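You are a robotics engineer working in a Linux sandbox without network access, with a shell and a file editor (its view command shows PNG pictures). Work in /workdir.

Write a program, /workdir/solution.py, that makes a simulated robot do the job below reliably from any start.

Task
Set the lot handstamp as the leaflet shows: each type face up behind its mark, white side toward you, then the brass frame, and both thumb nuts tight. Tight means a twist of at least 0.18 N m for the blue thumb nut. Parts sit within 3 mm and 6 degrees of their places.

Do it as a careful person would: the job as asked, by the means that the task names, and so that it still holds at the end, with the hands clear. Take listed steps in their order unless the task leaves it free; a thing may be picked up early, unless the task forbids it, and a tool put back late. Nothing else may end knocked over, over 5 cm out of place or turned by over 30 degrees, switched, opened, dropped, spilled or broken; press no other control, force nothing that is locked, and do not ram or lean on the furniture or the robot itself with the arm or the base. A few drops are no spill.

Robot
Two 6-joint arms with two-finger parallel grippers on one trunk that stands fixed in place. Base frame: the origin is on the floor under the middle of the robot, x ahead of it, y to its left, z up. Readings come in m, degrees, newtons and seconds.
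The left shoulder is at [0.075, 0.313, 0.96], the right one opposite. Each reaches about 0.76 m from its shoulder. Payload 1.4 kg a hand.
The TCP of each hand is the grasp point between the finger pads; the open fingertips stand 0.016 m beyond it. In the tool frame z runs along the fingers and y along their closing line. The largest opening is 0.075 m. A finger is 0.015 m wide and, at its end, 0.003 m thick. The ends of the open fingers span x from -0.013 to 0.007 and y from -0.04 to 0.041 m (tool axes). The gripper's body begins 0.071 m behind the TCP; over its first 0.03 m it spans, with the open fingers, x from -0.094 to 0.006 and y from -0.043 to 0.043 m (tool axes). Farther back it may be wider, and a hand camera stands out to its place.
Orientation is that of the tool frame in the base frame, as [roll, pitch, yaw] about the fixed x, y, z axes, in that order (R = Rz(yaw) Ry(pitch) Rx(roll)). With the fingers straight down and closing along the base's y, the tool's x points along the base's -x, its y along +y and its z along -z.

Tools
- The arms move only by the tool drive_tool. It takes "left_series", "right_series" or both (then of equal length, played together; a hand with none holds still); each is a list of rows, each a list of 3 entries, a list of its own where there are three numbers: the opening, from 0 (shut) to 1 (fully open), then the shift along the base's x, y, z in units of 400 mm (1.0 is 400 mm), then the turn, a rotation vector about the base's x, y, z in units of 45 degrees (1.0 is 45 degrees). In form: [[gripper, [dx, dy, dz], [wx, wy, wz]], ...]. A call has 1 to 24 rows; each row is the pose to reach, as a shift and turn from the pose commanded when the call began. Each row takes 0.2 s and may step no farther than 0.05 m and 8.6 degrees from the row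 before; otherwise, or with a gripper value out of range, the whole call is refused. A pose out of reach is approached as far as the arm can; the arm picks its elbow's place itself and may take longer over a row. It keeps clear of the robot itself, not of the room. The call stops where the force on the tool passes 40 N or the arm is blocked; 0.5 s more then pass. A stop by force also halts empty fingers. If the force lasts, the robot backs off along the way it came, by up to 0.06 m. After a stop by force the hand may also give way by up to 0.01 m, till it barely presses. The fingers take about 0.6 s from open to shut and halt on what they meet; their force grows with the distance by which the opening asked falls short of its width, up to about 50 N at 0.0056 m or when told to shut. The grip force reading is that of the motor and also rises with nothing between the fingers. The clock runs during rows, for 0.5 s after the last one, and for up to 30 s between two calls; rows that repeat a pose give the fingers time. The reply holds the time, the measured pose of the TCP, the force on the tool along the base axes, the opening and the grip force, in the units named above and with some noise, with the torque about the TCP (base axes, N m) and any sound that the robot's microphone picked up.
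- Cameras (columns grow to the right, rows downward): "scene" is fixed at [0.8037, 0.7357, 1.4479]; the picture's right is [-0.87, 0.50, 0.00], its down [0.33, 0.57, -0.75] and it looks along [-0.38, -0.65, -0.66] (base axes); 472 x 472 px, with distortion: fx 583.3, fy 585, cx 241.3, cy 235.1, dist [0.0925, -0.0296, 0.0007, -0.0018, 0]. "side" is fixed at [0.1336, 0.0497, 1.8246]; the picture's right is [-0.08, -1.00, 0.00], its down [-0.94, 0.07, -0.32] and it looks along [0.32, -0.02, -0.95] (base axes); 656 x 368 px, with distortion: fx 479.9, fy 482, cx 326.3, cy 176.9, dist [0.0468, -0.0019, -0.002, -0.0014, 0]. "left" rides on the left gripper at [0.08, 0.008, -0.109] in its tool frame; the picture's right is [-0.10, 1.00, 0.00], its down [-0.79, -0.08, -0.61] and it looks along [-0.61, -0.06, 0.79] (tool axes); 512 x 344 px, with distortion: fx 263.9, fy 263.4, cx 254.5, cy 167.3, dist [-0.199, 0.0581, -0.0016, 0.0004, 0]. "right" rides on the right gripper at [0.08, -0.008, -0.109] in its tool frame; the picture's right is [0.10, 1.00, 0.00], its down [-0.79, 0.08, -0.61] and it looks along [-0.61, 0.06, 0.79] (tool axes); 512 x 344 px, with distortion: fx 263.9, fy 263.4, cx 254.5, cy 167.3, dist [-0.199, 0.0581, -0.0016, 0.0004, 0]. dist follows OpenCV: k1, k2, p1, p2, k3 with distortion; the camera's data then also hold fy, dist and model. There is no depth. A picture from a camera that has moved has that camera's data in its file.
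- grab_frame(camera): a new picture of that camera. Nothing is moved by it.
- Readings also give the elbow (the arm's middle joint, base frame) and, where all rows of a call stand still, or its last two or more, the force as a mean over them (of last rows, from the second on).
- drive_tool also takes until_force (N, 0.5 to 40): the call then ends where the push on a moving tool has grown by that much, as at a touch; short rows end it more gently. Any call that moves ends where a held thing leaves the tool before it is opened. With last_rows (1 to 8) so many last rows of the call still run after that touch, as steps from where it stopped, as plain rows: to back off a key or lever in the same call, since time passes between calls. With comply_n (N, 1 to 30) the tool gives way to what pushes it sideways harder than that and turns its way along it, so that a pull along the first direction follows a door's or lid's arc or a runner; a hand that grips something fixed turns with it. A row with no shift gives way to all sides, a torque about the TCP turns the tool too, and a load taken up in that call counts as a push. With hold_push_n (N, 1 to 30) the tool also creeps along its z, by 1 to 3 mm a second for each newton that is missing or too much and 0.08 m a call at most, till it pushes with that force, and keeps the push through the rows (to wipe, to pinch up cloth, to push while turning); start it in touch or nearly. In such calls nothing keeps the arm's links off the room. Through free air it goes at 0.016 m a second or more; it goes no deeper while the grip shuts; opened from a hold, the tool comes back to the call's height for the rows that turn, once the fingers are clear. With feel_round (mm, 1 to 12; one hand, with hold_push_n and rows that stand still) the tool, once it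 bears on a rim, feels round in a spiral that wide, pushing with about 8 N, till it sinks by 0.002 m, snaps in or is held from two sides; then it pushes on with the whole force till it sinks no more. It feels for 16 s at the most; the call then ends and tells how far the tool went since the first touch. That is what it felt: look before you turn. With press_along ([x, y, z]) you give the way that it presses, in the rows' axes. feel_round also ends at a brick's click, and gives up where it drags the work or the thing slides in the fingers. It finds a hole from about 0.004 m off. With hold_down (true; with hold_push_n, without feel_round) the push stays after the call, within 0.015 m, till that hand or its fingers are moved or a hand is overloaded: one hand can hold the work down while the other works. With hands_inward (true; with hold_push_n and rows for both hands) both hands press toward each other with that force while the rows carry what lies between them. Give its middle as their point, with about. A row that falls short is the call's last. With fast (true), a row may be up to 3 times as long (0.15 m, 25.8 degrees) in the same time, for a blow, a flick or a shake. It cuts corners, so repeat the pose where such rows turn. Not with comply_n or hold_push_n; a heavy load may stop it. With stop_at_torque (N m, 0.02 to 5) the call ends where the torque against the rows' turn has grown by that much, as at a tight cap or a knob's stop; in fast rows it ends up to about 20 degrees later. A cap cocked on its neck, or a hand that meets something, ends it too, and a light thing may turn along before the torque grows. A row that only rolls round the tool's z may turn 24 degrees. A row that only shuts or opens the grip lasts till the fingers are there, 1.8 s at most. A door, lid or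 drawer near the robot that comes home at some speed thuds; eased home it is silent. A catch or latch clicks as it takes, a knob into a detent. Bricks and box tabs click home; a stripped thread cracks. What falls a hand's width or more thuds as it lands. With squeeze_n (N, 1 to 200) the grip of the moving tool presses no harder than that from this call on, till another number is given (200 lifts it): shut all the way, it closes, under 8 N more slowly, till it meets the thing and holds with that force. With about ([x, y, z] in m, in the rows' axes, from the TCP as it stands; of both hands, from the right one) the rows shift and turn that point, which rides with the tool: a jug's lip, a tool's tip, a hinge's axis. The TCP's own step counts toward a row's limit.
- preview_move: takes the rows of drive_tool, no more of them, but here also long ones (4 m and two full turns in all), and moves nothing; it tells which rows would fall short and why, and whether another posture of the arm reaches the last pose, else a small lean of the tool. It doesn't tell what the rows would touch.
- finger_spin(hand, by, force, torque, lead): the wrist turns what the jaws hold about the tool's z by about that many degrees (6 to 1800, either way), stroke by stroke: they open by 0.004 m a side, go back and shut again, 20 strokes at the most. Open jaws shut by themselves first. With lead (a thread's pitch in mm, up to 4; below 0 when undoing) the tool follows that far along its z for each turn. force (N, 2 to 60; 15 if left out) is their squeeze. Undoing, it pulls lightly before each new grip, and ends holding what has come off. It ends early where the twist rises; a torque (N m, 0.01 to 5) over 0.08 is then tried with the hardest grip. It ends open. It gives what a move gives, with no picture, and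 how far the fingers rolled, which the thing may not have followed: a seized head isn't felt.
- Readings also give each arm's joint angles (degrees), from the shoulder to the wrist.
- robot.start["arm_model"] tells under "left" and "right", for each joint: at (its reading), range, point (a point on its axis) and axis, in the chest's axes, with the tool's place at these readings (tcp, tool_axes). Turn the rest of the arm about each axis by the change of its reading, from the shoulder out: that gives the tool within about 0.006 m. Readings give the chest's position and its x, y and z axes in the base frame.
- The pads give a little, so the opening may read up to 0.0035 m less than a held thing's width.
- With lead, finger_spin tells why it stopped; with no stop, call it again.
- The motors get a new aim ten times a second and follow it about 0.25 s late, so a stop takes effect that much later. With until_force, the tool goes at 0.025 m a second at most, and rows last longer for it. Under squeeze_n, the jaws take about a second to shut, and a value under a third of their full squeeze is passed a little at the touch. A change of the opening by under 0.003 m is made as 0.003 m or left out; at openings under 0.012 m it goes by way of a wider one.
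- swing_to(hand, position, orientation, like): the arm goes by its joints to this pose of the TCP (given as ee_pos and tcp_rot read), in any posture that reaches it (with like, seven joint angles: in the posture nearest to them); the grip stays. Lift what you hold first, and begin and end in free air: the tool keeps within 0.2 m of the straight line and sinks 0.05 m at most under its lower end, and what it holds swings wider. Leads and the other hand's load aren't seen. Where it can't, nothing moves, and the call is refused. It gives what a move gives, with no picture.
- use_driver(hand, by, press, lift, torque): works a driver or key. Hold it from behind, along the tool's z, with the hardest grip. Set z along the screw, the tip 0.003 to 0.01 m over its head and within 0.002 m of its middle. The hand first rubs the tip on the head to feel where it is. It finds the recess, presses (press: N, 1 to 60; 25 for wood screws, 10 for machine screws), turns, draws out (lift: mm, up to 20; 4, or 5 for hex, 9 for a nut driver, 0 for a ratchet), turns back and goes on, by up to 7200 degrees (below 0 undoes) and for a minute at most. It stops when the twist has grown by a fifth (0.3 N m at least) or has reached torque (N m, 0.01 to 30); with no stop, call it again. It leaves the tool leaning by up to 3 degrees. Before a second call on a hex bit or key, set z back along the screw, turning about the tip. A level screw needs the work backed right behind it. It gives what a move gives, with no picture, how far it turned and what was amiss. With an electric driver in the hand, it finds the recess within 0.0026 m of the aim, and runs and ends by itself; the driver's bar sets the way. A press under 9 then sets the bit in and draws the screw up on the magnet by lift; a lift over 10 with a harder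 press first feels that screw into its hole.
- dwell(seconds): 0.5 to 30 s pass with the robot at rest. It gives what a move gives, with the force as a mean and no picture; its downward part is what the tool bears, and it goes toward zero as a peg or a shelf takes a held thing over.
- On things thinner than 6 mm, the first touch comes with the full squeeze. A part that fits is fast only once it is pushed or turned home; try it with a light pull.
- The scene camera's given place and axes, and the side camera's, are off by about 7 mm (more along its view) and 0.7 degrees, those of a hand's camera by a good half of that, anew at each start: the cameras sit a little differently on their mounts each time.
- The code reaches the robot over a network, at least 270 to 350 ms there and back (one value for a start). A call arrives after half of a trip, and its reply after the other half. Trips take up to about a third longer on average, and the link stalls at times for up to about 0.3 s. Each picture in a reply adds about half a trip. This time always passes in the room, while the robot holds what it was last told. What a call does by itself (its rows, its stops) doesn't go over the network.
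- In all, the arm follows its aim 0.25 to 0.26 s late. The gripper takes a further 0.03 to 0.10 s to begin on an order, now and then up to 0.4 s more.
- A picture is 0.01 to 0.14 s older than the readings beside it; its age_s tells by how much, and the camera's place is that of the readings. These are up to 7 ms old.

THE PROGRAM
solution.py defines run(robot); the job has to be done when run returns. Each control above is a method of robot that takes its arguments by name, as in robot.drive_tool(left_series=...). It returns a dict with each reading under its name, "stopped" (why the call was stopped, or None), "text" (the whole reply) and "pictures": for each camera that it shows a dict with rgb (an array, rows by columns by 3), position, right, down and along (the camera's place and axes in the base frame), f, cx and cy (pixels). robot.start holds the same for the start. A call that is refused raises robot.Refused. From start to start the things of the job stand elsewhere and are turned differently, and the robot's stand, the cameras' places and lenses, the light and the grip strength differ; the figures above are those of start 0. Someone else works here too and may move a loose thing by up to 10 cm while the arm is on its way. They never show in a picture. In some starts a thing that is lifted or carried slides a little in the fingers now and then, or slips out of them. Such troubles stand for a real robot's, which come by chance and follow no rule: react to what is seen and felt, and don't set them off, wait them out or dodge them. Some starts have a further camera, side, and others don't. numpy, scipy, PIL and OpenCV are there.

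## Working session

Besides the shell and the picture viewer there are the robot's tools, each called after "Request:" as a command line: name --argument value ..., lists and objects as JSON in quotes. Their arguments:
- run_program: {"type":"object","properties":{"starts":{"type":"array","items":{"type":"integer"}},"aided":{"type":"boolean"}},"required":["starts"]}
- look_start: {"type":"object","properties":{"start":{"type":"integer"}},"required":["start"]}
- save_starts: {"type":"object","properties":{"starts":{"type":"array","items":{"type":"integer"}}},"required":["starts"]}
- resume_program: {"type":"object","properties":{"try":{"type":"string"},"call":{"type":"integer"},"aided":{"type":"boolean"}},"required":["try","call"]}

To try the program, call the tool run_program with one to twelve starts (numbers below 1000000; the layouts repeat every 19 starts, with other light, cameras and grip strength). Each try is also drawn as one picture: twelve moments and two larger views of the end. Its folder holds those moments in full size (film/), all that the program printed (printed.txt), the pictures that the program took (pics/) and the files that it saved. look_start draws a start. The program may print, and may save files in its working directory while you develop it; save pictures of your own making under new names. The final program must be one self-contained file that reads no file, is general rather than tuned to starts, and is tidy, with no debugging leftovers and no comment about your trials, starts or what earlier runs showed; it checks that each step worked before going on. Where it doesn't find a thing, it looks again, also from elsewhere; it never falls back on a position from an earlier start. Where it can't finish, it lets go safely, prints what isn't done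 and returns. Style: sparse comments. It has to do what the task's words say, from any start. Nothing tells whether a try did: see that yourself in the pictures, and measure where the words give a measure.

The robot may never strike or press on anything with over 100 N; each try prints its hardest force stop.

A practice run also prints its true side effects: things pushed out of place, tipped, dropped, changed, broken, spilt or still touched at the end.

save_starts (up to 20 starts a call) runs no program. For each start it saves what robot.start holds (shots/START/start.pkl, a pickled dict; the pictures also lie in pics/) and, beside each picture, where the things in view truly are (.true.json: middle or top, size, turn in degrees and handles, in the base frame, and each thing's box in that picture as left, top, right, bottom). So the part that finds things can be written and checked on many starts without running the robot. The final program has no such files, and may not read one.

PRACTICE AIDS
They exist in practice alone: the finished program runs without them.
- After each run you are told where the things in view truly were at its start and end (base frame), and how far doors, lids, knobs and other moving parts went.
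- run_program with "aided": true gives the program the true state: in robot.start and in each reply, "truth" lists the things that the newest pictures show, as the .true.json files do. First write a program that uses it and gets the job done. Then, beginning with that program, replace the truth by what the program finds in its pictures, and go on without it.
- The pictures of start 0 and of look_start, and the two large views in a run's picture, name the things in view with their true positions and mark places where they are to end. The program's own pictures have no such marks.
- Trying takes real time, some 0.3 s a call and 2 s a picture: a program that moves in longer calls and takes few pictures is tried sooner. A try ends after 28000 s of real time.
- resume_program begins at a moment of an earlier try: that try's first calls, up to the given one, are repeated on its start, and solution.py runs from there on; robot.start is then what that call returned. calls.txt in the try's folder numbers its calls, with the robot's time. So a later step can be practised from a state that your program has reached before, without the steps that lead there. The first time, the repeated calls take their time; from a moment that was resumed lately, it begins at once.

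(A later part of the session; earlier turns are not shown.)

```bash
cd /workdir; cat src/g_job.py
```

```text
# ---------------------------------------------------------------- handling

RELAY_COST, DETOUR_COST = 6, 40
NO_WAY = np.inf, None, None, None
SQUEEZES = {'type': 20, 'nut': 25, 'frame': 200}
WEIGHTS = {'type': 0, 'nut': 0, 'frame': 4.4}
# A type enters the slot tipped forward by this many degrees.
TIP = 4


class Handler(Bench):
    """Takes parts, passes them on and sets them down."""

    def options(self, body, T, seating, most=10):
        """The cheapest ways to take a thing from a pose or to seat it there: (cost, arm, grip)."""
        grips = [g for g in grips_for(body.kind) if g.seats or not seating]
        obstacles, options = self.obstacles(body), []
        tools = T @ np.array([g.tool for g in grips])
        for arm in self.arms:
            costs = reach_costs(arm, tools)
            if seating and body.kind == 'type':
                costs = np.maximum(costs, reach_costs(arm, nudged(T, np.r_[0, 0, 0, Y * TIP * DEG]) @ inv(T) @ tools))
            costs, ways = costs + [g.cost + self.grudges[arm, g] for g in grips] + self.whims(len(grips)), []
            for k in np.argsort(costs):
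                if np.isinf(costs[k]) or len(ways) >= most and costs[k] > sorted(w[0] for w in ways)[most - 1]:
                    break
                ways.append((costs[k] + room_cost(arm, obstacles, tools[k], grips[k], seating), arm, grips[k]))
            options += sorted((w for w in ways if np.isfinite(w[0])), key=by_first)[:most]
        return sorted(options, key=by_first)

    def spots(self, body):
        """Free places where a thing can be set down, to be taken anew."""
        if body.kind == 'frame':
            spots = [yawed((x, y, TABLE), a) for x in (-125, -110) for y in range(-200, 201, 40) for a in (-10, 0, 10)]
        else:
            spots = [yawed((x, y, z), a) for x, z in ((-112, TABLE), (-56, 0)) for y in range(-120, 121, 40)
                     for a in range(0, 360 if body.kind == 'type' else 30, 30)]
        obstacles, outline = self.obstacles(body), body.outline[body.outline[:, 2] < 2] + 12 * Z
        return np.array([T for T in spots if obstacles.distance(carried(T, outline)).min() > 9])

    def relay(self, body, takes, seats, spots, best=NO_WAY):
        """The best way by a spot, if it beats `best`. Where one spot won't do, it leads toward the middle."""
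        obstacles = self.obstacles(body)
        if not takes or not len(spots):
            return best
        there = np.array([cost + reach_costs(arm, spots @ grip.down) for cost, arm, grip in takes])
        back = np.array([cost + reach_costs(arm, spots @ grip.tool) for cost, arm, grip in seats]
                        + [DETOUR_COST + np.abs(yaw_of(spots)) / 15 + np.abs(spots[:, 1, 3]) / 20])
        totals = RELAY_COST + there[:, None] + back + np.abs(spots[:, 1, 3]) / 200 + (spots[:, 2, 3] < 0) / 2
        totals += self.whims(len(spots))

        @functools.cache
        def room(arm, grip, spot, down):
            return room_cost(arm, obstacles, spots[spot] @ (grip.down if down else grip.tool), grip)

        for i, k, spot in zip(*np.unravel_index(np.argsort(totals, None), totals.shape)):
            if not totals[i, k, spot] < best[0] - 1:
                break
            cost = totals[i, k, spot] + room(*takes[i][1:], spot, True)
            if cost < best[0] and k < len(seats):
                cost += room(*seats[k][1:], spot, False)
            best = min(best, (cost, *takes[i][1:], spots[spot]), key=by_first)
        return best

    def by_spot(self, body, takes, seats=(), best=NO_WAY):
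        """Like `relay`; a fallen type that can't be stood up at once is laid down where it can."""
        spots = self.spots(body)
        best = self.relay(body, takes, seats, spots, best)
        if best is not NO_WAY or body.kind != 'type' or body.standing_type or not len(spots):
            return best
        takes = [(cost, arm, dataclasses.replace(grip, down=None)) for cost, arm, grip in takes]
        for attitude in sorted(body.attitudes(), key=lambda T: -T[2, :3] @ body.T[2, :3]):
            rightings = [(reach_costs(arm, spots @ grip.down).min(), arm, grip) for arm in self.arms
                         for grip in grips_for('type') if not grip.seats and (attitude @ grip.tool)[2, 2] < -0.6]
            best = self.relay(body, takes, rightings, spots @ attitude)
            if best is not NO_WAY:
                break
        return best

    def plan(self, body, goal):
        """The cost and the first move of the best way to a goal: arm, grip, and a spot if it goes by one."""
        obstacles, poses = self.obstacles(body), body.poses_alike()
        seats, best, chosen = self.options(body, goal, True, 40), NO_WAY, body.T
        for seat_cost, arm, grip in seats:
            if seat_cost > min(best[0], seats[0][0] + 10):
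                break
            for cost, T in zip(seat_cost + reach_costs(arm, poses @ grip.tool), poses):
                if cost < best[0] and (cost := cost + room_cost(arm, obstacles, T @ grip.tool, grip)) < best[0]:
                    best, chosen = (cost, arm, grip, None), T
        if seats and best[0] > RELAY_COST + seats[0][0]:
            takes = self.options(body, body.T, False, 10 if body.T[2, 2] > 0.9 else 40)
            best = self.by_spot(body, takes, seats[:10], best)
        if best[3] is None:
            body.T = chosen
        return best

    def pick(self, arm, body, grip):
        self.grudges[arm, grip] += 3
        self.use(arm)
        self.travel(arm, shifted(body.T @ grip.tool, Z * 45), grip.opening)
        share = 0
        for height, within in ((21, 2), (0, 1.2)):
            self.take_stock(arm)
            share = max(share - 0.1, self.found.get(body, (0, 0))[1])
            if body not in self.bodies or height == 0 and share < 0.4:
                body.sure = False
                raise Trouble('the %s is not where it was' % body.name)
            if np.isinf(room_cost(arm, self.obstacles(body), body.T @ grip.tool, grip)):
                raise Trouble('no room for the fingers at the ' + body.name)
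            arm.settle(shifted(body.T @ grip.tool, Z * height), within)
        arm.set_opening(0, may_stop=True, squeeze_n=SQUEEZES[body.kind])
        if not -4.5 < arm.opening - grip.width < 2.5:
            arm.set_opening(grip.opening)
            self.forget(body)
            raise Trouble('missed the ' + body.name)

        def between_pads(tool):
            return nudged(inv(grip.tool), gap(inv(tool) @ body.T, inv(grip.tool)) * (1, 0, 1, 0, 1, 0))

        body.T = nudged(body.T, gap(arm.tool @ between_pads(arm.tool), body.T) * (1, 1, 0, 0, 0, 1))
        body.doubt = spread((1, 1, 0.2), (0.7, 0.7, 1.5))
        with contextlib.suppress(Unseen):
            self.look(arm)
        arm.taken = arm.anchor = arm.grip = between_pads(arm.tool)
        arm.held, body.holder, arm.way, arm.burden = body, arm, grip, WEIGHTS[body.kind]
        arm.slide(shifted(arm.tool, Z * 45))
        self.look(arm)

    def put(self, arm, spot):
        body = arm.held

        def resting():
            tool = spot @ arm.way.down @ inv(arm.grip @ arm.way.tool)
            lowest = np.vstack([carried(arm.grip, body.outline), finger_points(arm.opening, [17], 5)])
            return shifted(tool, Z * (carried(spot, body.outline)[:, 2].min() - carried(tool, lowest)[:, 2].min()))

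        self.travel(arm, shifted(resting(), Z * 35))
        self.take_stock(arm)
        arm.slide(shifted(resting(), Z * 5))
        arm.slide(shifted(resting(), -Z), 3)
        self.release(arm, 14)
        body.sure = body.name != UNREAD and body.T[:3, 2] @ spot[:3, 2] > 0.9
        body.T = nudged(spot, gap(body.T, spot) * (1, 1, 0, 0, 0, 1))
        body.doubt = spread((2, 2, 0.05), (0.1, 0.1, 3) if body.T[2, 2] > 0.9 else 3)
        arm.slide(shifted(arm.tool, Z * 45))
        self.take_stock(arm)

    @staticmethod
    def release(arm, extra):
        if arm.burden:
            arm.unload()
        arm.held.holder = None
        arm.held = None
        arm.set_opening(arm.opening + extra)

    def fetch(self, name, goal):
        """Gets a part into a hand that can seat it at its goal."""
        for _ in range(5):
            body = self.find(name, goal[:3, 3])
            _, arm, grip, spot = self.plan(body, goal)
            if arm is None:
                body.sure = False
                break
            self.pick(arm, body, grip)
            if spot is None:
                return arm
            self.put(arm, spot)
        raise Trouble('no way to take the ' + name)

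    def set_aside(self, arm):
        _, _, grip, spot = self.by_spot(arm.held, [(0, arm, arm.way)])
        if spot is None:
            raise Trouble('nowhere to put the ' + arm.held.name)
        arm.way = grip
        self.put(arm, spot)

    def move_aside(self, body):
        _, arm, grip, spot = self.by_spot(body, self.options(body, body.T, False, 40))
        if arm is None:
            raise Trouble('no way to take the ' + body.name)
        self.pick(arm, body, grip)
        self.put(arm, spot)

    def clear_hand(self):
        """Brings the working hand up and empty."""
        arm = self.active or self.arms[0]
        arm.aim_anew()
        if arm.held:
            arm.set_opening(0, 3, may_stop=True)
            if arm.opening < arm.way.width - 6:
                self.forget(arm.held)
                arm.held, arm.burden = None, 0
        if not arm.held and arm.asked == 0:
            arm.set_opening(arm.opening + 12)
        if arm.tool[2, 3] < 90 and not arm.slide(shifted(arm.tool, Z * 40), may_stop=True):
            arm.slide(shifted(arm.tool, (-25, 0, 25)), may_stop=True)
        if arm.held:
            with contextlib.suppress(Unseen):
                self.look(arm)
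            self.set_aside(arm)

    def persist(self, step, *arguments, tries=8):
        """Repeats a step till it works."""
        self.grudges.clear()
        for attempt in range(tries):
            self.whim = attempt
            try:
                if attempt:
                    self.clear_hand()
                return step(*arguments)
            except Exception as trouble:
                print('Trouble:', trouble)
                if attempt == tries - 1:
                    raise

    def doubt_line(self):
        """Allows for the seated types being pushed along their slot."""
        for body in self.bodies:
            if body.seated and body.kind == 'type':
                body.doubt = spread((0.2, 1.5, 0.1), 0.4)

    def work(self, arm, poses, pace):
        """Takes the held thing through some poses that may lie beyond what it touches."""
        tools = [arm.tool] + [T @ inv(arm.grip) for T in poses]
        paces = np.broadcast_to(pace, len(poses))
        arm.follow(np.vstack([arm.line(a, b, p, False) for a, b, p in zip(tools, tools[1:], paces)]))

    def ease_down(self, arm, goal, ledges):
        """Works the held thing down to its goal on the block, past the ledges that it may land on.

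        Each ledge is given by its height, the height at which it is passed, and where along the block its gap lies.
        """
        def at(x, y, z):
            return self.block.T @ goal @ pose((x, y, z)) @ inv(arm.grip)

        def off():
            return (inv(self.block.T @ goal) @ arm.held.T)[:3, 3]

        def passes(top, below, along):
            arm.tremble([at(0, along, z) for z in np.linspace(off()[2], top - 2, int(abs(off()[2] - top)) + 2)],
                        strength=0.8, fade=4)
            centre, rows = np.array([0, along]), np.arange(18)
            for radius in (0, 1.3, 2.2, 3, 1.7):
                if off()[2] < below:
                    break
                angles = rows * 0.5 + self.rng.uniform(0, 2 * np.pi)
                ring = radius * np.interp(rows, (0, 3, 15, 17), (0, 1, 1, 0)) * [np.cos(angles), np.sin(angles)]
                push = np.minimum(rows / 3, 1) * (2 + 0.3 * arm.burden)
                arm.tremble([at(*xy, top - 2) for xy in centre + ring.T], -push[:, None] * Z, 0.8, 5)
                centre = np.clip(centre - 0.6 * (off()[:2] - (0, along)), -3, 3)
            return off()[2] < below

        def rise(height):
            arm.tremble([at(0, 0, z) for z in np.linspace(off()[2], height, 8)], strength=0.7, fade=4)
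            return off()[2]

        hover, along = ledges[0][0] + 7, ledges[0][2]
        self.travel(arm, at(0, along, hover + 16))
        self.look(arm)
        for _ in range(6):
            for _ in range(2):
                arm.poise(at(0, along, hover), tries=2)
                self.look(arm)
            self.doubt_line()
            if all(passes(*ledge) for ledge in ledges):
                with contextlib.suppress(Unseen):
                    self.look(arm)
                if off()[2] < ledges[-1][1] + 1:
                    return
            height = off()[2]
            if rise(height + 5) < height + 2.2 and arm.held.kind == 'nut':
                # The thread has caught it.
                rise(height)
                return
            rise(hover + 2)
        raise Trouble('the %s would not go on' % arm.held.name)


# --------------------------------------------------------------------- job

NUT_OPENING, THREAD = 42, 1.0
# Twists in N m that count as tight, stroke by stroke; they allow for the friction in the readings.
TWISTS = 0.45, 0.45, 0.4, 0.36, 0.33
NUT_SEAT = BLOCK_TOP + FRAME_THICK


class Job(Handler):
    def __init__(self, robot):
        super().__init__(robot)
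        self.side, self.line, self.frame, self.nuts, self.tight = 1, [], None, {}, set()
        self.inspected = False

    def slot_place(self, count, side):
        """The pose of a type in a row that is packed from the slot's end toward -side."""
        return self.block.T @ pose((0, side * ((count + 0.5) * TYPE_WIDTH - SLOT_END), SLOT_FLOOR))

    def place_of(self, body):
        """For planning the line counts as packed, since each new type pushes it together."""
        return self.slot_place(self.line.index(body), self.side) if body in self.line else body.T

    def choose_side(self):
        """Chooses the end of the slot to begin at."""
        types, costs = {glyph: self.find('type ' + glyph) for glyph in LINE}, {}
        for side in (1, -1):
            poses, costs[side] = {body: body.T for body in types.values()}, 0
            for count, glyph in enumerate(LINE[::side]):
                costs[side] += min(self.plan(types[glyph], self.slot_place(count, side))[0], 100)
                types[glyph].T = self.slot_place(count, side)
            for body, T in poses.items():
                body.T = T
        self.side = min(costs, key=costs.get)

    def seat_type(self):
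        """Sets the next type down along its neighbour."""
        count, side = len(self.line), self.side

        def at(x, y, z, tip=TIP):
            return self.slot_place(count, side) @ pose((x, side * y, z), turn(Y * tip * DEG))

        def off():
            return (inv(at(0, 0, 0, 0)) @ body.T)[:3, 3] * (1, side, 1)

        arm = self.fetch('type ' + LINE[::side][count], at(0, 0, 0, 0))
        body = arm.held
        self.travel(arm, at(-2, 5, 44) @ inv(arm.grip))
        self.look(arm)
        for more in range(5):
            arm.settle(at(-2, 4, 17) @ inv(arm.grip), 1.5, 2)
            self.look(arm)
            along, press = (-0.5 - more if count else 5), -2 - more
            self.work(arm, [at(-2.5, along, 14), at(-2.5, along, 6), at(6 + more, along, 5), at(2, -1, press)], (3, 3, 2, 3))
            if off()[2] < 6.5 + 0.4 * more:
                self.work(arm, [at(1, -1, press, 0), at(0, -5, press - 1, 0)], (4, 2))
                self.look(arm)
                # A type that has slid in the fingers seems too high or too far along.
                if off()[2] < min(2.5 + 1.5 * more, 6.5) and -6 < off()[1] < 2.5 + more:
                    break
        else:
            raise Trouble('the %s would not go into the slot' % body.name)
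        self.release(arm, 9)
        body.T = at(0, np.clip(off()[1], 0, 1), 0, 0)
        body.doubt, body.seated = spread((0.2, 0.7, 0.1), 0.4), True
        self.line.append(body)
        arm.slide(shifted(arm.tool, Z * 40))

    def add_type(self):
        if self.whim:
            self.check_line()
        if len(self.line) < len(LINE):
            self.clear_block('type ' + LINE[::self.side][len(self.line)])
            self.seat_type()
            self.look(self.active)
            if self.offset(self.line[-1]) is None:
                self.check_line()

    def offset(self, body):
        """How far along the slot the last picture shows a type from its mark; None unless it sits right."""
        mark = self.block.T @ pose((0, (LINE.index(body.name[-1]) - 3.5) * PITCH, SLOT_FLOOR))
        face = Face(self.view, body.T[:3, 3] + FACE * Z)
        _, fit, T = face.best(face.like(body.name, mark, 20))
        off = gap(inv(mark) @ T, pose())
        reads_right = self.frame or face.lead(body.name, mark) > -0.03
        if fit > 0.7 and reads_right and abs(off[0]) < 1.8 and abs(off[1]) < 4.5:
            body.T = mark @ pose(off[1] * Y)
            return off[1]

    def offsets(self, types):
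        """The offsets of some seated types, from as many views from the front as it takes."""
        offsets = [None] * len(types)
        for whim in (0, 4, 8):
            unread = [body for body, offset in zip(types, offsets) if offset is None]
            if unread:
                self.look(self.view_from(np.mean([b.middle for b in unread], 0) + 12 * Z, 50, facing=0, whim=whim))
                offsets = [self.offset(body) if offset is None else offset for body, offset in zip(types, offsets)]
        return offsets

    def check_line(self):
        """Reads the line; from the first type on that doesn't sit right, its types count as loose again."""
        offsets, wrong = self.offsets(self.line), []
        while None in offsets:
            body = self.line.pop()
            body.seated, body.sure = False, True
            if offsets.pop() is None:
                wrong.append(body.name)
                self.forget(body)
        for name in wrong:
            print('Trouble: the %s does not sit right' % name)
            self.find(name)

    def clear_block(self, wanted):
        """Moves what lies loose on the block away, unless it is just the part wanted next."""
        strays = [body for body in self.loose() if (np.abs(body.middle[:2]) < (30, 115)).all()]
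        if [body.name for body in strays] != [wanted]:
            for body in sorted(strays, key=lambda b: -self.side * b.middle[1]):
                self.move_aside(body)

    def set_line(self):
        self.persist(self.choose_side)
        for _ in range(3 * len(LINE)):
            self.persist(self.add_type)
            if len(self.line) == len(LINE):
                self.persist(self.check_line)
            if len(self.line) == len(LINE):
                return
        raise Trouble('the line does not read right')

    def lay_frame(self):
        goal = pose(Z * BLOCK_TOP)
        self.clear_block(FRAME)
        arm = self.fetch(FRAME, self.block.T @ goal)
        frame = arm.held
        middle = np.mean([(inv(self.block.T) @ self.line[end].T)[1, 3] for end in (0, -1)])
        self.ease_down(arm, goal, [(24.5, 21, middle), (18, 14.5, 0), (0, 4, 0)])
        self.release(arm, 10)
        frame.T = self.block.T @ goal
        arm.slide(shifted(arm.tool, Z * 45))
        return frame

    def set_frame(self):
        def sits():
            return np.abs(carried(inv(self.block.T) @ frame.T, frame.outline) - frame.outline - BLOCK_TOP * Z).max() < 2.5

        frame = self.find(FRAME)
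        if not sits():
            frame = self.lay_frame()
        frame.doubt, self.block.doubt = spread((0.7, 0.7, 1), (0.5, 0.5, 0.4)), spread((1, 1, 0.05), (0.02, 0.02, 0.4))
        self.doubt_line()
        for whim in (0, 4, 8):
            self.look(self.view_from(frame.middle, 80, whim=whim) if whim else self.active)
            if self.found.get(frame, (0, 0))[1] > 0.55 and sits():
                self.frame, frame.seated = frame, True
                return
        self.forget(frame)
        raise Trouble('the frame does not lie flat on the block')

    def spread_line(self):
        """Shares the slot's play out by pushing half of the types along, so that none is left far from its mark."""
        for limit in (1.7, 1.7, 2, 2.3):
            offsets = self.offsets(self.line)
            if None in offsets or max(np.abs(offsets)) < limit:
                return
            way = -np.sign(max(offsets, key=abs))
            obstacles, grips = self.obstacles(*self.line), [g for g in grips_for('type') if g.seats]
            tools = self.block.T @ pose((0, way * TYPE_WIDTH, SLOT_FLOOR + 2)) @ np.array([g.tool for g in grips])
            cost, arm, tool = min(((cost + grip.cost + room_cost(arm, obstacles, tool, grip), arm, tool) for arm in self.arms
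                                   for cost, grip, tool in zip(reach_costs(arm, tools), grips, tools)), key=by_first)
            if np.isinf(cost):
                return
            self.use(arm)
            self.travel(arm, shifted(tool, Z * 30), 30)
            self.look(arm)
            arm.settle(tool, 1.2)
            arm.set_opening(0, squeeze_n=10)
            arm.slide(shifted(arm.tool, 12 * way * Y), 2, may_stop=True)
            arm.set_opening(26)
            self.doubt_line()
            arm.slide(shifted(arm.tool, Z * 35))

    def start_nut(self, stud):
        goal = pose((0, stud, STUD_TOP))
        arm = self.fetch(NUT, shifted(self.block.T @ goal, -4 * Z))
        nut = arm.held
        self.ease_down(arm, goal, [(0, -2.6, 0)])
        self.release(arm, 16)
        nut.T, nut.doubt, nut.seated = shifted(self.block.T @ goal, Z * -3.8), spread((0.7, 0.7, 1), 0.3), True
        self.nuts[stud] = nut
        arm.slide(shifted(arm.tool, Z * 30))

    def strokes_for(self, centre):
        """The arm, tilt and yaws of the longest stroke that can be made round a stud."""
        obstacles = self.obstacles(self.block, self.frame, *self.nuts.values())
        yaws, best = np.arange(-180, 181, 10), (0, None)
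        for arm, tilt in itertools.product(self.arms, (0, 10, 20, 30, 40, -10, -20, -30)):
            tools = pose(centre) @ np.array([nut_grip(yaw, tilt) for yaw in yaws])
            good = reach_costs(arm, tools) < 2.5
            good[good] = clearance(arm, obstacles, tools[good], NUT_OPENING) > 2
            for run in (list(run) for ok, run in itertools.groupby(yaws, dict(zip(yaws, good)).get) if ok):
                run = run[max(len(run) - 18, 0) // 2:][:18]
                merit = run[-1] - run[0] - abs(tilt) / 2 + 15 * (arm is self.active)
                if len(run) > 2:
                    best = max(best, (merit, arm, tilt, run[-1], run[0]), key=by_first)
        if best[1] is None:
            raise Trouble('no room to turn a nut')
        return best[1:]

    def fit_nut(self, stud):
        """Starts a nut on a stud, runs it down with light strokes and tightens it."""
        def seat():
            return carried(self.block.T, np.array([[0, stud, NUT_SEAT]]))[0]

        def at(yaw):
            return pose(np.r_[seat()[:2], nut.T[2, 3]]) @ nut_grip(yaw, tilt)

        def sweep(begin, end, lift=0):
            tools = np.array([at(yaw) for yaw in np.linspace(begin, end, abs(end - begin) // 7 + 2)])
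            return arm.joints_for(shifted(tools, Z * lift))[0]

        def twist():
            return arm.reply[arm.side + '_wrist_torque'][2]

        def give_up(why):
            self.forget(self.nuts.pop(stud))
            raise Trouble('the nut ' + why)

        def gauge():
            for _ in range(3):
                nut.doubt = spread((0.5, 0.5, 1), 0.2)
                self.look(arm)
                sight, miss = unit(nut.T[:3, 3] + NUT_THICK * Z - self.view.place), seat() - nut.T[:3, 3]
                if self.found.get(nut, (0, 0))[1] > 0.45 and norm(miss[:2]) < 5:
                    nut.T = shifted(nut.T, sight * (miss[:2] @ sight[:2]) / (sight[:2] @ sight[:2] + 0.03))
                    return nut.T[2, 3] - seat()[2]
            give_up('is not on its stud')

        def stroke():
            """A light stroke: how far it went, and whether the nut held it back."""
            arm.set_opening(0, 1, may_stop=True, squeeze_n=10)
            # A nut that was taken too low must not be lifted off its stud.
            low = min(gap(arm.tool, at(first))[2] + 1, 0)
            whole = arm.follow(sweep(first, last, low), may_stop=True, stop_at_torque=0.1)
            if whole:
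                idle.append(twist())
            end = min(range(first, last - 1, -2), key=lambda yaw: norm(gap(arm.tool, at(yaw))[3:]))
            arm.set_opening(NUT_OPENING, 1)
            nut.T = shifted(nut.T, -Z * np.clip(nut.T[2, 3] - seat()[2], 0, (first - end) / 360 * THREAD))
            arm.follow(sweep(end, first))
            return first - end, not whole or idle[-1] > np.median(idle) + 0.1

        def hard_stroke():
            """A short stroke with the hardest grip; gives the twist that the nut bore."""
            arm.set_opening(0, 1, may_stop=True, squeeze_n=200)
            felt = [0]
            for yaw in range(first - 3, max(last, first - 36) - 1, -3):
                arm.send(np.tile(arm.aim_for(at(yaw)), (2, 1)), 0, may_stop=True)
                felt.append(twist() - np.median(idle))
                if felt[-1] > TWISTS[0] or arm.opening < 22 or norm(gap(arm.tool, at(yaw))[:2]) > 5:
                    break
            arm.set_opening(NUT_OPENING, 1)
            arm.follow(sweep(yaw, first))
            return max(felt)

        def tighten():
            for enough in TWISTS:
                felt = hard_stroke()
                if felt > enough or felt < 0.15:
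                    break
            return felt > enough

        if stud not in self.nuts:
            self.start_nut(stud)
        nut = self.nuts[stud]
        arm, tilt, first, last = self.strokes_for(seat())
        self.use(arm)
        self.travel(arm, shifted(at(first), Z * 30), NUT_OPENING)
        gauge()
        arm.settle(at(first), 1.2)
        idle, turned, gauged = [0], 0, [(0, gauge())]
        while turned < 12 * 360:
            angle, snug = stroke()
            turned += max(angle, 30)
            if snug or turned > gauged[-1][0] + 330:
                gauged.append((turned, gauge()))
                height = gauged[-1][1]
                stalled = [turned - then for then, was in gauged if was < height + 0.5][0]
                if height < 2.2 + 0.3 * self.whim and (snug or stalled > 330) and tighten():
                    self.tight.add(stud)
                    arm.slide(shifted(arm.tool, Z * 35))
                    return
                if height > 4 and stalled > 900:
                    give_up('does not take the thread')
        raise Trouble('the nut does not get tight')

    def inspect(self):
        if any(offset is None or abs(offset) > 3 for offset in self.offsets(self.line)):
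            raise Trouble('the line does not read right')

    def do(self):
        self.persist(self.survey, tries=1)
        self.set_line()
        for step in (self.set_frame, self.spread_line, self.inspect):
            self.persist(step)
        for stud in (STUD_Y, -STUD_Y):
            self.persist(self.fit_nut, stud)
        self.persist(self.inspect, tries=3)
        self.inspected = True

    def leave(self):
        arm = self.active
        if arm:
                self.persist(self.clear_hand)
            if arm.held:
                arm.slide(shifted(arm.tool, -Z * arm.tool[2, 3]), may_stop=True, until_force=6)
                self.release(arm, 14)
            self.persist(self.park, arm)

    def undone(self):
        missing = ['type ' + glyph for glyph in LINE[::self.side][len(self.line):]]
        missing += ['the brass frame'] * (self.frame is None) + ['a tight thumb nut'] * (2 - len(self.tight))
        return missing or ['the last check'] * (not self.inspected)


def run(robot):
    job = Job(robot)
    for stage in (job.do, job.leave):
        try:
            stage()
        except Exception as trouble:
            print('Stopped:', trouble)
    print('Not done: ' + ', '.join(job.undone()) if job.undone() else 'The handstamp is set.')
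```

```bash
cd /workdir; cat src/e_plan.py src/f_bench.py
```

```text
# ---------------------------------------------------------------- planning

def grip_pose(tip, yaw, tilt, lean=0):
    """The tool with the middle of its fingertips at `tip`, tilted about its closing line."""
    R = turn(Y * -lean * DEG) @ turn(Z * yaw * DEG) @ turn(Y * -tilt * DEG) @ DOWN
    return pose(np.asarray(tip, float) - 16 * R[:, 2], R)


def nut_grip(yaw, tilt):
    return grip_pose(turn(Z * yaw * DEG) @ (4 * np.tan(tilt * DEG) - 3, 0, 3 + 0.06 * abs(tilt)), yaw, tilt)


@dataclasses.dataclass(eq=False)
class Grip:
    """A way to hold a thing: the tool in its frame, its width, a cost, and the tool as it is set down."""
    tool: np.ndarray
    width: float
    cost: float
    seats: bool = True
    down: np.ndarray = None
    spare: float = 14

    def __post_init__(self):
        self.down = self.tool if self.down is None else self.down
        self.opening = self.width + self.spare


@functools.cache
def grips_for(kind):
    grips = []
    if kind == 'type':
        for yaw in (0, 90, 180, -90):
            along, width = turn(Z * yaw * DEG) @ X, 16 if yaw % 180 else TYPE_WIDTH
            for tilt, off in itertools.product((0, *range(-50, -19, 5), -10, 10, *range(20, 51, 5)), (-5.5, -4, -2, 0, 2, 4, 5.5)):
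                tip = along * (off + 6 * np.tan(tilt * DEG)) + Z * (20.5 + 0.04 * abs(tilt))
                grips.append(Grip(grip_pose(tip, yaw, tilt), width, (tilt / 22) ** 2 + (off / 4) ** 2, width == 16))
            # A type that lies is held askew and rights itself the last bit as it is set down.
            for tilt, side in itertools.product(range(45, 136, 5), (-1, 1)):
                tool = grip_pose(side * 0.5 * along + 21 * Z, yaw, side * tilt)
                tipped = pose(2.2 * Z, turn(np.cross(Z, along) * side * 13 * DEG))
                grips.append(Grip(tool, width, 9, False, tipped @ tool))
            # In a narrow place it is taken as it can be, and laid down elsewhere.
            for tilt, side, depth, z in itertools.product((70, 90, 110), (-1, 1), (0.5, -3), (4.5, 17, 22, 28)):
                tool = grip_pose(side * depth * along + z * Z, yaw, side * tilt)
                grips.append(Grip(tool, 24 if z < 9 and yaw % 180 else width, 15 - depth, False, spare=9))
        for roll, yaw, depth in itertools.product(range(0, 360, 15), (90, -90), (1.5, -2)):
            tool = yawed(17.6 * Z, roll) @ grip_pose(depth * X, yaw, 0, 90)
            grips.append(Grip(tool, 35.3, 16 - depth, False, spare=9))
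    elif kind == 'nut':
        for yaw, tilt in itertools.product(range(0, 360, 30), range(-40, 41, 10)):
            grips.append(Grip(nut_grip(yaw, tilt), 26, (tilt / 22) ** 2))
    else:
        # Far away the frame is only reached with the hand leaning across it.
        for yaw, tilt, lean in itertools.product((90, -90), range(-30, 31, 10), (-20, -10, 0, 7, 10, 13, 16, 18, 20)):
            low = 2.5 + 0.05 * abs(tilt)
            tool = grip_pose(Z * (low - 0.22 * abs(lean)), yaw, tilt, lean)
            tool = shifted(tool, Z * max(-11.2 - carried(tool, finger_points(50, [16], 20))[:, 2].min(), 0))
            grips.append(Grip(tool, 40, (tilt / 22) ** 2 + abs(lean) / 3, lean == 0, grip_pose(Z * low, yaw, tilt), 10))
        # Where it has fallen it may have to be taken by one of its long bars, or by an end.
        for yaw, tilt, lean, side, along, depth in itertools.product((90, -90), (-20, 0, 20), range(-15, 91, 15),
                                                                     (-1, 1), (0, -30, 30), (1.5, 3.5)):
            tool = grip_pose((14.5 * side, along, 4), yaw, tilt, -side * lean) @ pose(depth * Z)
            rolled = pose(Z * (2 + abs(lean) / 3), turn(Y * -side * min(lean, 60) * DEG))
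            grips.append(Grip(tool, 12, 15 - depth + (abs(tilt) + abs(along) + abs(lean)) / 15, False, rolled @ tool))
        for yaw, tilt, end in itertools.product((0, 180), range(10, 51, 10), (-83.9, 83.9)):
            tool = grip_pose((0, end, 1.5 + 0.09 * abs(tilt)), yaw, tilt)
            dipped = carried(tool, finger_points(0, range(17), 2))
            dipped = dipped[dipped[:, 2] < FRAME_THICK, 0]
            tool = shifted(tool, -X * (dipped.min() + dipped.max()) / 2)
            grips.append(Grip(tool, 53.1, 18 + abs(tilt) / 15, False, spare=10))
    return grips


def clearance(arm, obstacles, tools, opening, load=None):
    """Least distance between the obstacles and the hand, with what it carries, at each tool pose."""
    centres, radii = hand_balls(round(opening))
    if load is not None:
        centres, radii = np.vstack([centres, load]), np.r_[radii, np.zeros(len(load))]
    least = []
    for T in tools:
        near = obstacles.around(T[:3, 3] - 30 * T[:3, 2], 140)
        least.append(min((near.distance(carried(T, centres)) - radii).min(), near.distance(arm.motor_rims(T)).min() - 4))
    return np.array(least)


def reach_costs(arm, tools):
    """How near the arm's limits each tool pose lies; infinite where it can't be come down to."""
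    cost = np.full(tools.shape[:-2], np.inf)
    downward = tools[..., 2, 2] < -0.6
    if downward.any():
        room = arm.joints_for(np.array([tools[downward], shifted(tools[downward], Z * 45)]))[1].min(0)
        cost[downward] = np.interp(room, (8, 18, 25, 32, 40), (12, 4.5, 2, 0.7, 0), left=np.inf)
    return cost


def room_cost(arm, obstacles, tool, grip, seating=False):
    """How tightly the hand fits at a tool pose; infinite where it doesn't."""
    openings = [grip.width - 1] if seating else [grip.width, grip.opening]
    free = np.array([clearance(arm, obstacles, [tool], opening)[0] for opening in openings])
    least = 1.5 if seating and grip.width < 20 else 0.4
    return np.inf if free.min() < least else 4 * np.mean(np.maximum(1 - free / 3.75, 0) ** 2)


# ------------------------------------------------------------------- bench

class Bench:
    """The arms and all that is known of the things before them."""

    def __init__(self, robot):
        self.robot = robot
        self.rng = np.random.default_rng(0)
        self.arms = [Arm(robot, side) for side in ('left', 'right')]
        self.board, self.block, self.leaflet = self.bodies = [make_board(), make_block(), make_leaflet()]
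        self.active = self.view = None
        self.found, self.last_seen, self.sights = {}, {}, []
        self.whim, self.grudges = 0, collections.Counter()

    def loose(self):
        return [b for b in self.bodies if b.kind != 'fixed' and b.holder is None and not b.seated]

    def place_of(self, body):
        return body.T

    def obstacles(self, *without):
        return Boxes([b for body in self.bodies if body.holder is None and body not in without
                      for b in body.solid.placed(self.place_of(body))])

    def stamp(self):
        return Boxes([b for body in self.bodies if body.seated or body is self.block for b in body.solid.placed(body.T)])

    def whims(self, count, size=0):
        """Random costs, so that what has failed is next tried in another way."""
        return (size + self.whim) * self.rng.random(count)

    def forget(self, body):
        self.bodies.remove(body)
        self.last_seen[body.name] = body.middle

    # Moving

    def travel(self, arm, goal, opening=None):
        """Goes to a tool pose by a low and short way that keeps clear of everything."""
        obstacles, ends = self.obstacles(), np.array([arm.tool, goal])
        load = carried(arm.grip, arm.held.outline) if arm.held else None
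        at_ends = clearance(arm, obstacles, ends, opening or arm.opening, load)
        if arm.joints_for(goal)[1] < 2 or at_ends[1] < 0:
            raise Trouble('a pose is out of the %s hand\'s reach' % arm.side)

        def tried(vias):
            q, room = arm.joints_for(np.array([*vias, goal]))
            path = arm.paced(np.vstack([arm.joints, q[:-1][room[:-1] > 3], q[-1]]))
            tools = arm.tools_at(path)
            needed = (at_ends - 1.5 + 0.2 * norm(tools[:, None, :3, 3] - ends[:, :3, 3], axis=-1)).min(1).clip(max=14)
            return (clearance(arm, obstacles, tools, opening or arm.opening, load) - needed).min(), path, vias

        def ways():
            for level, front in itertools.product((0, 92, 120, 150), (np.inf, 5, -35, -80, -130)):
                rises = np.maximum(level - ends[:, 2, 3], 0)
                # Beside the leaflet the way bends outward.
                outer = [shifted(T, (-0.25 * rise, -15 * (T[0, 3] > 60 > front), rise)) for T, rise in zip(ends, rises)]
                inner = [shifted(T, X * min(front - T[0, 3], 0)) for T in outer]
                yield outer[0], *inner, outer[1]
            for _ in range(80):
                yield [shifted(T, self.rng.normal(0, 18, 3)) for T in best[2]]

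        best = -np.inf,
        for vias in ways():
            best = max(best, tried(vias), key=by_first)
            if best[0] >= 0:
                break
        if best[0] < -6:
            raise Trouble('no free way for the %s hand' % arm.side)
        arm.follow(best[1], opening)

    def park(self, arm):
        goal = arm.base @ pose((230, 480 * arm.mirror, 950), DOWN)
        if norm(gap(goal, arm.tool)[:3]) > 40:
            self.travel(arm, goal)

    def use(self, arm):
        if self.active is not arm:
            self.park(self.arms[1 - self.arms.index(arm)])
            # A stop of the other arm also changes what this one is commanded.
            arm.aim_anew()
            self.active = arm

    def view_from(self, target, distance, arms=None, facing=None, whim=0, spare=15, opening=FULL_OPENING):
        """Brings a hand to where a point lies some way beyond its fingertips, in its camera's sight."""
        ways = np.array(list(itertools.product(range(-120, 121, 20), range(-20, 41 if facing is None else 26, 15), (1, 1.35))))
        tools = np.array([grip_pose(target, yaw, tilt) @ pose(-Z * distance * far) for yaw, tilt, far in ways])
        yaws, tilts, fars = ways.T
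        taste = (yaws / 60) ** 2 if facing is None else 12 * np.sin((yaws - facing) * DEG) ** 2
        taste = taste + ((tilts - 12) / 20) ** 2 + 6 * (fars - 1) + self.whims(len(ways), whim)
        arms, obstacles = arms or self.arms, self.obstacles()
        eyes = np.array([(tools @ arm.mount)[:, :3, 3] for arm in arms])
        costs = np.array([reach_costs(arm, tools) + taste + 1.5 * (arm is not self.active) for arm in arms])
        if target[2] < BLOCK_TOP:
            costs += [10 * np.isfinite(self.stamp().cast(target, unit(places - target))[0]) for places in eyes]
        for k, i in zip(*np.unravel_index(np.argsort(costs, None)[:np.isfinite(costs).sum()], costs.shape)):
            eye = eyes[k, i]
            if (clearance(arms[k], obstacles, tools[i:i + 1], opening)[0] > spare
                    and obstacles.cast(eye, unit(target - eye)[None])[0][0] > norm(target - eye) - 45):
                self.use(arms[k])
                self.travel(arms[k], tools[i], opening)
                return arms[k]
        raise Trouble('no place to look from')

    # Seeing

    def place_camera(self, view, doubt):
        """Moves a view's camera to where the things at rest fit best; gives the share of edges that do."""
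        expected = view.T
        edges = Edges(view, self.bodies, 5, [body for body in self.bodies if body.holder is None])
        if len(edges) < 30:
            return 0

        def tried(start, reaches=(8, 5, 3, 2)):
            view.T = start
            return align(view, edges, expected, doubt, reaches), view.T

        best = tried(expected)
        if best[0] < 0.7 or np.trace(doubt[:3, :3]) > 200:
            faces = np.array([carried(b.T, FACE * Z[None])[0] for b in self.bodies if b.kind == 'type'])
            view.T = expected
            best = max([best] + [tried(T) for T in camera_guesses(view, 2 * doubt, faces.reshape(-1, 3))], key=by_first)
        for k in range(60):
            if best[0] > 0.7 - 0.004 * k:
                break
            centre, size = (best[1], 0.1) if k % 2 else (expected, 1 + k / 10)
            start = nudged(centre, self.rng.multivariate_normal(np.zeros(6), size * doubt))
            best = max(best, tried(start, (12, 8, 5, 3, 2)), key=by_first)
        view.T = best[1]
        return best[0]

    def look(self, arm):
        """Takes a picture and updates the arm's calibration and the things in view."""
        view = self.view = arm.picture()
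        expected, self.found = view.T, {}
        for _ in range(2):
            view.T, doubt = expected, arm.camera_doubt()
            self.share = self.place_camera(view, doubt)
            if self.share > 0.4:
                break
            arm.distrust()
        else:
            raise Unseen('the %s camera does not make out the board' % arm.side)
        if arm.held:
            self.follow_held(arm)
        self.edges = Edges(view, self.bodies)
        camera_doubt, found = adjust(view, self.edges, expected, doubt, (5, 4, 3, 3, 2, 2))
        arm.learn(view.T, camera_doubt)
        for body, (T, body_doubt, count, share) in found.items():
            self.found[body] = count, share
            if count < 12 or share < 0.45 or body is self.board:
                continue
            if body.holder:
                arm.grip = arm.mount @ inv(view.T) @ T
            else:
                body.T, body.doubt = T, (body_doubt + body.doubt) / 2
                body.sure |= body.kind != 'type' and count > 25 and share > 0.6
        arm.carry()

    def fit_alone(self, body):
        return fit_body([self.view], self.bodies, body)

    def follow_held(self, arm):
        """Expects the held thing where it was, unless the last picture shows that it has slid or swung."""
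        body, tool = arm.held, self.view.T @ inv(arm.mount)
        pads, before, down = tool @ pose(10 * Z), tool @ arm.anchor, tool[:3, 1] * tool[2, 1] - Z
        across = unit(np.cross(tool[:3, 1], pads[:3, 3] - self.view.place))
        A = lever(before[:3, 3] - pads[:3, 3]) @ np.kron(np.eye(2), pads[:3, :3])
        body.doubt = A @ spread((1.2, 0.3, 0.6), (0.5, 1.5, 0.5)) @ A.T
        paint = paints(self.view, arm.tint)
        self.view.hide_behind(self.stamp())

        def moved(T, since):
            shift, swing = np.split(gap(T @ inv(since) @ pads, pads), 2)
            return shift @ across, norm(swing) / DEG

        def hue(T):
            support, covered = likeness(self.view, paint, body, T[None])
            return support[0] / (covered[0] + 30)

        def fitted(start):
            body.T = start
            share, T = self.fit_alone(body)
            share -= 1.5 * max(hue(before) - hue(T), 0)
            mm, degrees = np.abs(moved(T, before))
            slide = down * moved(T, start)[0] * (down @ across) / max((down @ across) ** 2, 0.1)
            return (share - 0.03 * min(mm, 3) - 0.012 * mm - 0.015 * degrees,
                    shifted(start, slide) if mm > 1.5 or degrees > 5 else before)

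        merit, T = 0, before
        if Boxes(self.board.solid.placed(pose()) + self.block.solid.placed(self.block.T)).distance(
                carried(before, body.outline)).min() > 4:
            slides = (0, 2.5) if body.kind == 'frame' else (0, 2.5, 5, 7.5, 10, -3)
            merit, T = max(map(fitted, [before] + [shifted(tool @ arm.taken, down * mm) for mm in slides]), key=by_first)
            if merit < 0.4:
                swung = [pads @ pose(axes=turn(Y * a * DEG)) @ inv(pads) @ before for a in (-16, -8, 8, 16)]
                merit, T = max(map(fitted, swung + [shifted(T, 3 * down) for T in swung]), key=by_first)
                merit -= 0.1
        body.T = T if merit > 0.45 else before
        arm.anchor = arm.grip = inv(tool) @ body.T

    def in_sight(self, points, body=None, farthest=330):
        """The share of some points that the last picture shows."""
        sight = points - self.view.place
        reach = self.obstacles(body).cast(self.view.place, unit(sight))[0]
        return np.mean(self.view.shows(points) & (norm(sight, axis=1) < np.minimum(reach + 4, farthest)))

    def is_borne(self, points):
        """Whether a thing with this outline would rest on the board or beside it, and not behind the leaflet."""
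        frames = [b for b in self.bodies if b.seated and b.kind == 'frame']
        ground = Boxes([b for body in [self.board, self.block] + frames for b in body.solid.placed(body.T)])
        middle = points.mean(0)
        tops = ground.tops(points - 5 * unit((points - middle) * (1, 1, 0)))
        if abs(tops.max() - points[:, 2].min()) > 3 or middle[0] > 250 or middle[0] > 66 and middle[1] > -80:
            return False
        borne = points[tops > tops.max() - 1, :2] - middle[:2]
        return borne.min(0).max() < 3 and borne.max(0).min() > -3

    def covered_by(self, bodies, boxes=()):
        """The pixels of the last picture that the hand, some bodies and some further boxes cover."""
        mask = self.view.hidden.copy()
        for points in [carried(b.T, b.outline) for b in bodies] + [carried(T, half * CORNERS) for T, half, _ in boxes]:
            if self.view.shows(points, 0).any():
                cv2.fillConvexPoly(mask, cv2.convexHull(np.round(self.view.project(points)).astype(np.int32)), 1)
        return cv2.dilate(mask, np.ones((7, 7), np.uint8)) > 0

    def take_stock(self, arm, missed=None):
        """Looks, forgets the parts that have left their places and adds those that are new."""
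        self.look(arm)
        paint, before = paints(self.view, arm.tint), list(self.bodies)
        for body in self.loose():
            if body.standing_type:
                continue
            support, covered = likeness(self.view, paint, body, body.T[None])
            count, share = self.found.get(body, (0, 1))
            discoloured = support[0] < 0.1 * covered[0] and (count < 40 or share < 0.55)
            misfit = count > 25 and share < 0.2 or count > 20 and share < 0.4 and not body.sure
            if (discoloured or misfit) and self.in_sight(carried(body.T, body.outline), body) > 0.3:
                self.forget(body)
        self.read_types(paint)
        self.spot_parts(paint, BLUE, make_nut)
        self.spot_parts(paint, BRASS, make_frame)
        if any(body not in before for body in self.bodies):
            self.look(arm)
        if missed and not self.at_hand(missed):
            self.spot_fallen(paint, missed.split()[0])

    def read_types(self, paint):
        view, red, top = self.view, paint[RED] > 0.7, CORNERS * (7, 6, 0)

        def legible(place, farthest=320, flattest=0.55):
            sight = view.place - place
            return norm(sight) < farthest and unit(sight)[2] > flattest and view.shows(place + top).all()

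        standing = [b for b in self.loose() if b.standing_type]
        missing = [b for b in standing if legible(b.T[:3, 3] + FACE * Z, 300)
                   and self.in_sight(b.T[:3, 3] + FACE * Z + top, b) == 1 and self.found.get(b, (0, 0))[1] < 0.6]
        for pixel in patches(red & ~self.covered_by(b for b in self.bodies if b.seated or b.holder), 10):
            places = [view.on_level([pixel], level + FACE)[0] for level in LEVELS]
            faces = [Face(view, p) for p in places if legible(p) and self.is_borne(p + top - FACE * Z)]
            face = max(faces, key=lambda f: f.fit - abs(f.T[2, 3]) / 1000, default=None)
            if face is None or face.fit < 0.7:
                continue
            new, close = make_type(face.name[-1], face.T), legible(face.T[:3, 3] + FACE * Z, 260, 0.65)
            body = min(standing, key=lambda b: norm((b.T - face.T)[:2, 3]), default=None)
            if body and norm((body.T - face.T)[:2, 3]) < 11:
                missing = [b for b in missing if b is not body]
                lead = face.lead(body.name, body.T)
                away = (face.best(face.like(body.name, body.T, 9))[2] - body.T)[:3, 3] * (1, 1, 0)
                if norm(away) < 3 and lead > -0.04 * body.sure:
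                    body.sure |= close and lead > 0.04
                    if close and self.found.get(body, (0, 0))[1] < 0.45:
                        body.T, self.found[body] = shifted(body.T, away), (0, 0.5)
                    continue
                if body.sure and not close:
                    continue
                standing.remove(body)
                self.forget(body)
            elif likeness(view, paint, new, new.T[None])[0][0] < 0 and self.fit_alone(new)[0] < 0.6:
                continue
            new.sure = close and face.lead(face.name, face.T) > 0.04
            for twin in self.loose():
                twin.sure &= twin.name != new.name
            self.bodies.append(new)
        for body in missing:
            self.forget(body)

    def spot_parts(self, paint, material, make):
        """Adds parts that lie flat, from patches of their colour that nothing known accounts for."""
        view, sample = self.view, make(pose())
        mask = (paint[material] > 0.3) & ~self.covered_by(b for b in self.bodies if b.kind == sample.kind)
        sizes = np.array([3, np.ptp(sample.outline, axis=0).max() / 12, 0, 0, 0, 8 * DEG])
        for pixel in patches(cv2.erode(mask.astype(np.uint8), np.ones((3, 3))), 60)[:5]:
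            fits = []
            for level in LEVELS:
                place = view.on_level([pixel], level + 7)[0] - 7 * Z
                seeds = [yawed(place, yaw) for yaw in range(0, 360, 15)]
                seeds = [T for T in seeds if self.is_borne(carried(T, sample.outline))]
                if seeds and norm(place - view.place) < 380:
                    fits.append(fit_shape([(view, paint)], sample, seeds, 0 * Z, sizes, self.rng))
            best = 0.5, None
            for _, purity, T in sorted(fits, key=by_first, reverse=True)[:4]:
                points = carried(T, sample.outline)
                if (purity > 0.4 and self.is_borne(points) and self.in_sight(points, farthest=400) > 0.5
                        and self.obstacles(self.board, self.block).distance(points).min() > -3):
                    best = max(best, self.fit_alone(make(T)), key=by_first)
            if best[1] is not None:
                self.bodies.append(make(best[1]))

    def spot_fallen(self, paint, kind):
        """Seeks a part in any attitude that it can rest in; it is sure once two pictures agree."""
        view, (make, material, least, pivot, sizes, turns) = self.view, FALLEN[kind]
        sample = make(pose())
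        formers = [b for b in self.loose() if b.name == sample.name and not b.sure and not b.standing_type]
        others, obstacles = [b for b in self.bodies if b not in formers], self.obstacles(*formers)
        cradle = [b for b in self.board.looks.placed(pose()) if MATERIALS[b[2]] == 'cradle' and kind == 'type']
        alike = self.covered_by([self.leaflet] + [b for b in others if b.kind == kind], cradle)
        known = self.covered_by(b for b in others if b.kind != 'fixed')
        paint = np.where(known, paint.clip(0), paint) * ~alike
        view.hide_behind(self.stamp())
        sights, best = self.sights[-2:] + [(view, paint)], (0.8, None)

        def fitted(seeds, scale=1):
            return fit_shape(sights, sample, seeds, pivot, sizes * scale, self.rng)

        def hover(T):
            return obstacles.distance(carried(T, sample.outline)).min()

        def near(pixel):
            x, y, _ = place = view.on_level([pixel], 0)[0]
            return norm(place - view.place) < 400 and x < 240 and abs(y) < 345

        pixels = patches(cv2.erode(np.uint8((paint[material] > 0.2) & ~known), np.ones((2, 2))), least)
        fits = [fitted([b.T @ pose(pivot)]) for b in formers]
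        for pixel, level, attitudes in itertools.product([*filter(near, pixels)][:3], (-3, 9, 25, 45), turns):
            place = view.on_level([pixel], level)[0]
            fits.append(fitted([yawed(place, yaw) @ T for yaw in range(0, 360, 15) for T in attitudes]))
        fits = sorted(fits, key=lambda fit: -fit[0] / (1 + abs(hover(fit[2])) / 40))

        def starts():
            for _, _, T in fits[:8]:
                yield fitted([T @ pose(pivot)], 0.5)[2]
            for roll in (-20, -10, 10, 20, -6, 6) if best[1] and kind == 'frame' else ():
                yield best[1].T @ pose(FRAME_THICK * Z, turn(Y * roll * DEG)) @ pose(-FRAME_THICK * Z)

        for body in map(make, starts()):
            body.doubt = spread(4, 8)
            for reaches in ((8, 6, 5, 4), (5, 4, 3), (3, 2, 2))[kind != 'frame':]:
                share, body.T = fit_body([v for v, _ in sights], others, body, reaches)
            (support,), (covered,) = np.sum([likeness(*sight, body, body.T[None]) for sight in sights], 0)
            free = hover(body.T)
            if support > 0.4 * covered and -9 < free < 16:
                merit = share + 0.6 * support / max(fits[0][0], 1) - min(abs(free), 5) / 40
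                best = max(best, (merit, body, free), key=by_first)
        self.merit = best[0]
        if best[1]:
            merit, body, free = best
            body = make(shifted(body.T, -free * (free < 3) * Z))
            for former in formers:
                apart = norm(carried(body.T, body.outline)[:, None] - carried(former.T, body.outline), axis=-1)
                body.sure |= apart.min(1).max() < 6 and merit > 1.05
                self.forget(former)
            self.bodies.append(body)
            self.sights = sights

    def at_hand(self, name):
        """The loose parts that are sure to bear a name, or else the fallen types that may."""
        parts = [b for b in self.loose() if b.sure and b.kind == name.split()[0]]
        return [b for b in parts if b.name == name] or [b for b in parts if b.name == UNREAD]

    def find(self, name, near=np.zeros(3)):
        """Looks for a loose part as far as needed, and closely at all that may be it."""
        grid = [*itertools.product((-120, -10), range(-290, 291, 145)), (45, 60), (45, -60), (120, -160), (120, -290)]
        last = self.last_seen.get(name)
        places = sorted(grid, key=lambda p: norm(p - (near if last is None else last)[:2]))
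        places = ([] if last is None else [last[:2]]) + places + places
        visited, self.sights = [], []

        def visits(body):
            return sum(norm(body.middle - place) < 15 for place in visited)

        for _ in range(70):
            for body in self.loose():
                body.sure |= body.standing_type and body.name != UNREAD and visits(body) > 1
            if self.at_hand(name):
                return min(self.at_hand(name), key=lambda b: norm(b.middle - near))
            unsure = [b for b in self.loose() if b.kind == name.split()[0] and not b.sure and visits(b) < 4]
            body = min(unsure, key=lambda b: (b.name != name, norm(b.middle - near)), default=None)
            if not body and not places:
                break
            with contextlib.suppress(Trouble):
                if body:
                    visited.append(body.middle)
                    facing = yaw_of(body.T) + 90 * len(visited) * (not body.standing_type)
                    arm = self.view_from(body.middle, 110 if body.kind == 'frame' else 55, None, facing,
                                         4 * (visits(body) - 1))
                else:
                    arm = self.view_from(np.r_[places.pop(0), 15], 90, whim=4 * (len(places) < len(grid)))
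                self.take_stock(arm, None if body and body.standing_type else name)
        raise Trouble('the %s was not found' % name)

    # Getting to know the place

    def find_work(self):
        """Places the work frame roughly, from the red type faces in their racks."""
        pictures = self.robot.start['pictures']
        for attempt in range(4):
            finds = {name: find_board(View(p, camera_pose(p))) for name, p in pictures.items()}
            good = [T for name, (filled, T) in finds.items()
                    if filled >= 7 and (attempt or name not in ('left', 'right'))]
            if good:
                origin = nudged(good[0], np.mean([gap(T, good[0]) for T in good], 0))
                for arm in self.arms:
                    arm.base = inv(origin)
                return
            for arm in self.arms[:attempt]:
                arm.slide(grip_pose((300, (300 - 40 * attempt) * arm.mirror, 1020), -20 * arm.mirror, 0))
            pictures = {name: self.robot.grab_frame(camera=name)['pictures'][name] for name in pictures}
        raise Trouble('the stamp board was not found')

    def calibrate(self, arm, target):
        """Fits a hand's camera to its fingers, and the arm to the board."""
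        mount = arm.mount
        for whim in (0, 3, 6, 9):
            self.view_from(target, 150, [arm], whim=whim, spare=40, opening=30)
            shots = [(arm.picture(), arm.opening)]
            arm.set_opening(FULL_OPENING)
            score, arm.mount = fit_mount(shots + [(arm.picture(), arm.opening)], mount, arm.mirror, self.rng)
            if score > 0.45 - 0.04 * whim:
                with contextlib.suppress(Unseen):
                    self.look(arm)
                    arm.tint = board_tint(self.view, self.bodies)
                    return
        raise Trouble('the %s camera does not make out the board' % arm.side)

    def survey(self):
        self.find_work()
        self.bodies += [make_type('?', pose((*place, 0))) for place in RACK_PLACES]
        for arm in self.arms:
            rack = np.r_[RACK_PLACES[RACK_PLACES[:, 1] * arm.mirror > 0].mean(0), FACE]
            self.calibrate(arm, rack - 30 * arm.mirror * Y)
            self.take_stock(self.view_from(rack, 70, [arm]))
        self.find(FRAME, np.array([120, -200, 15]))
        for whim in (0, 3, 6):
            arm = self.view_from(BLOCK_TOP * Z, 60, whim=whim)
            self.look(arm)
            self.look(arm)
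            if self.found.get(self.block, (0, 0))[1] > 0.7:
                self.block.print_edges = learn_marks(self.view, self.block)
                return
        raise Trouble('the block was not made out')
```

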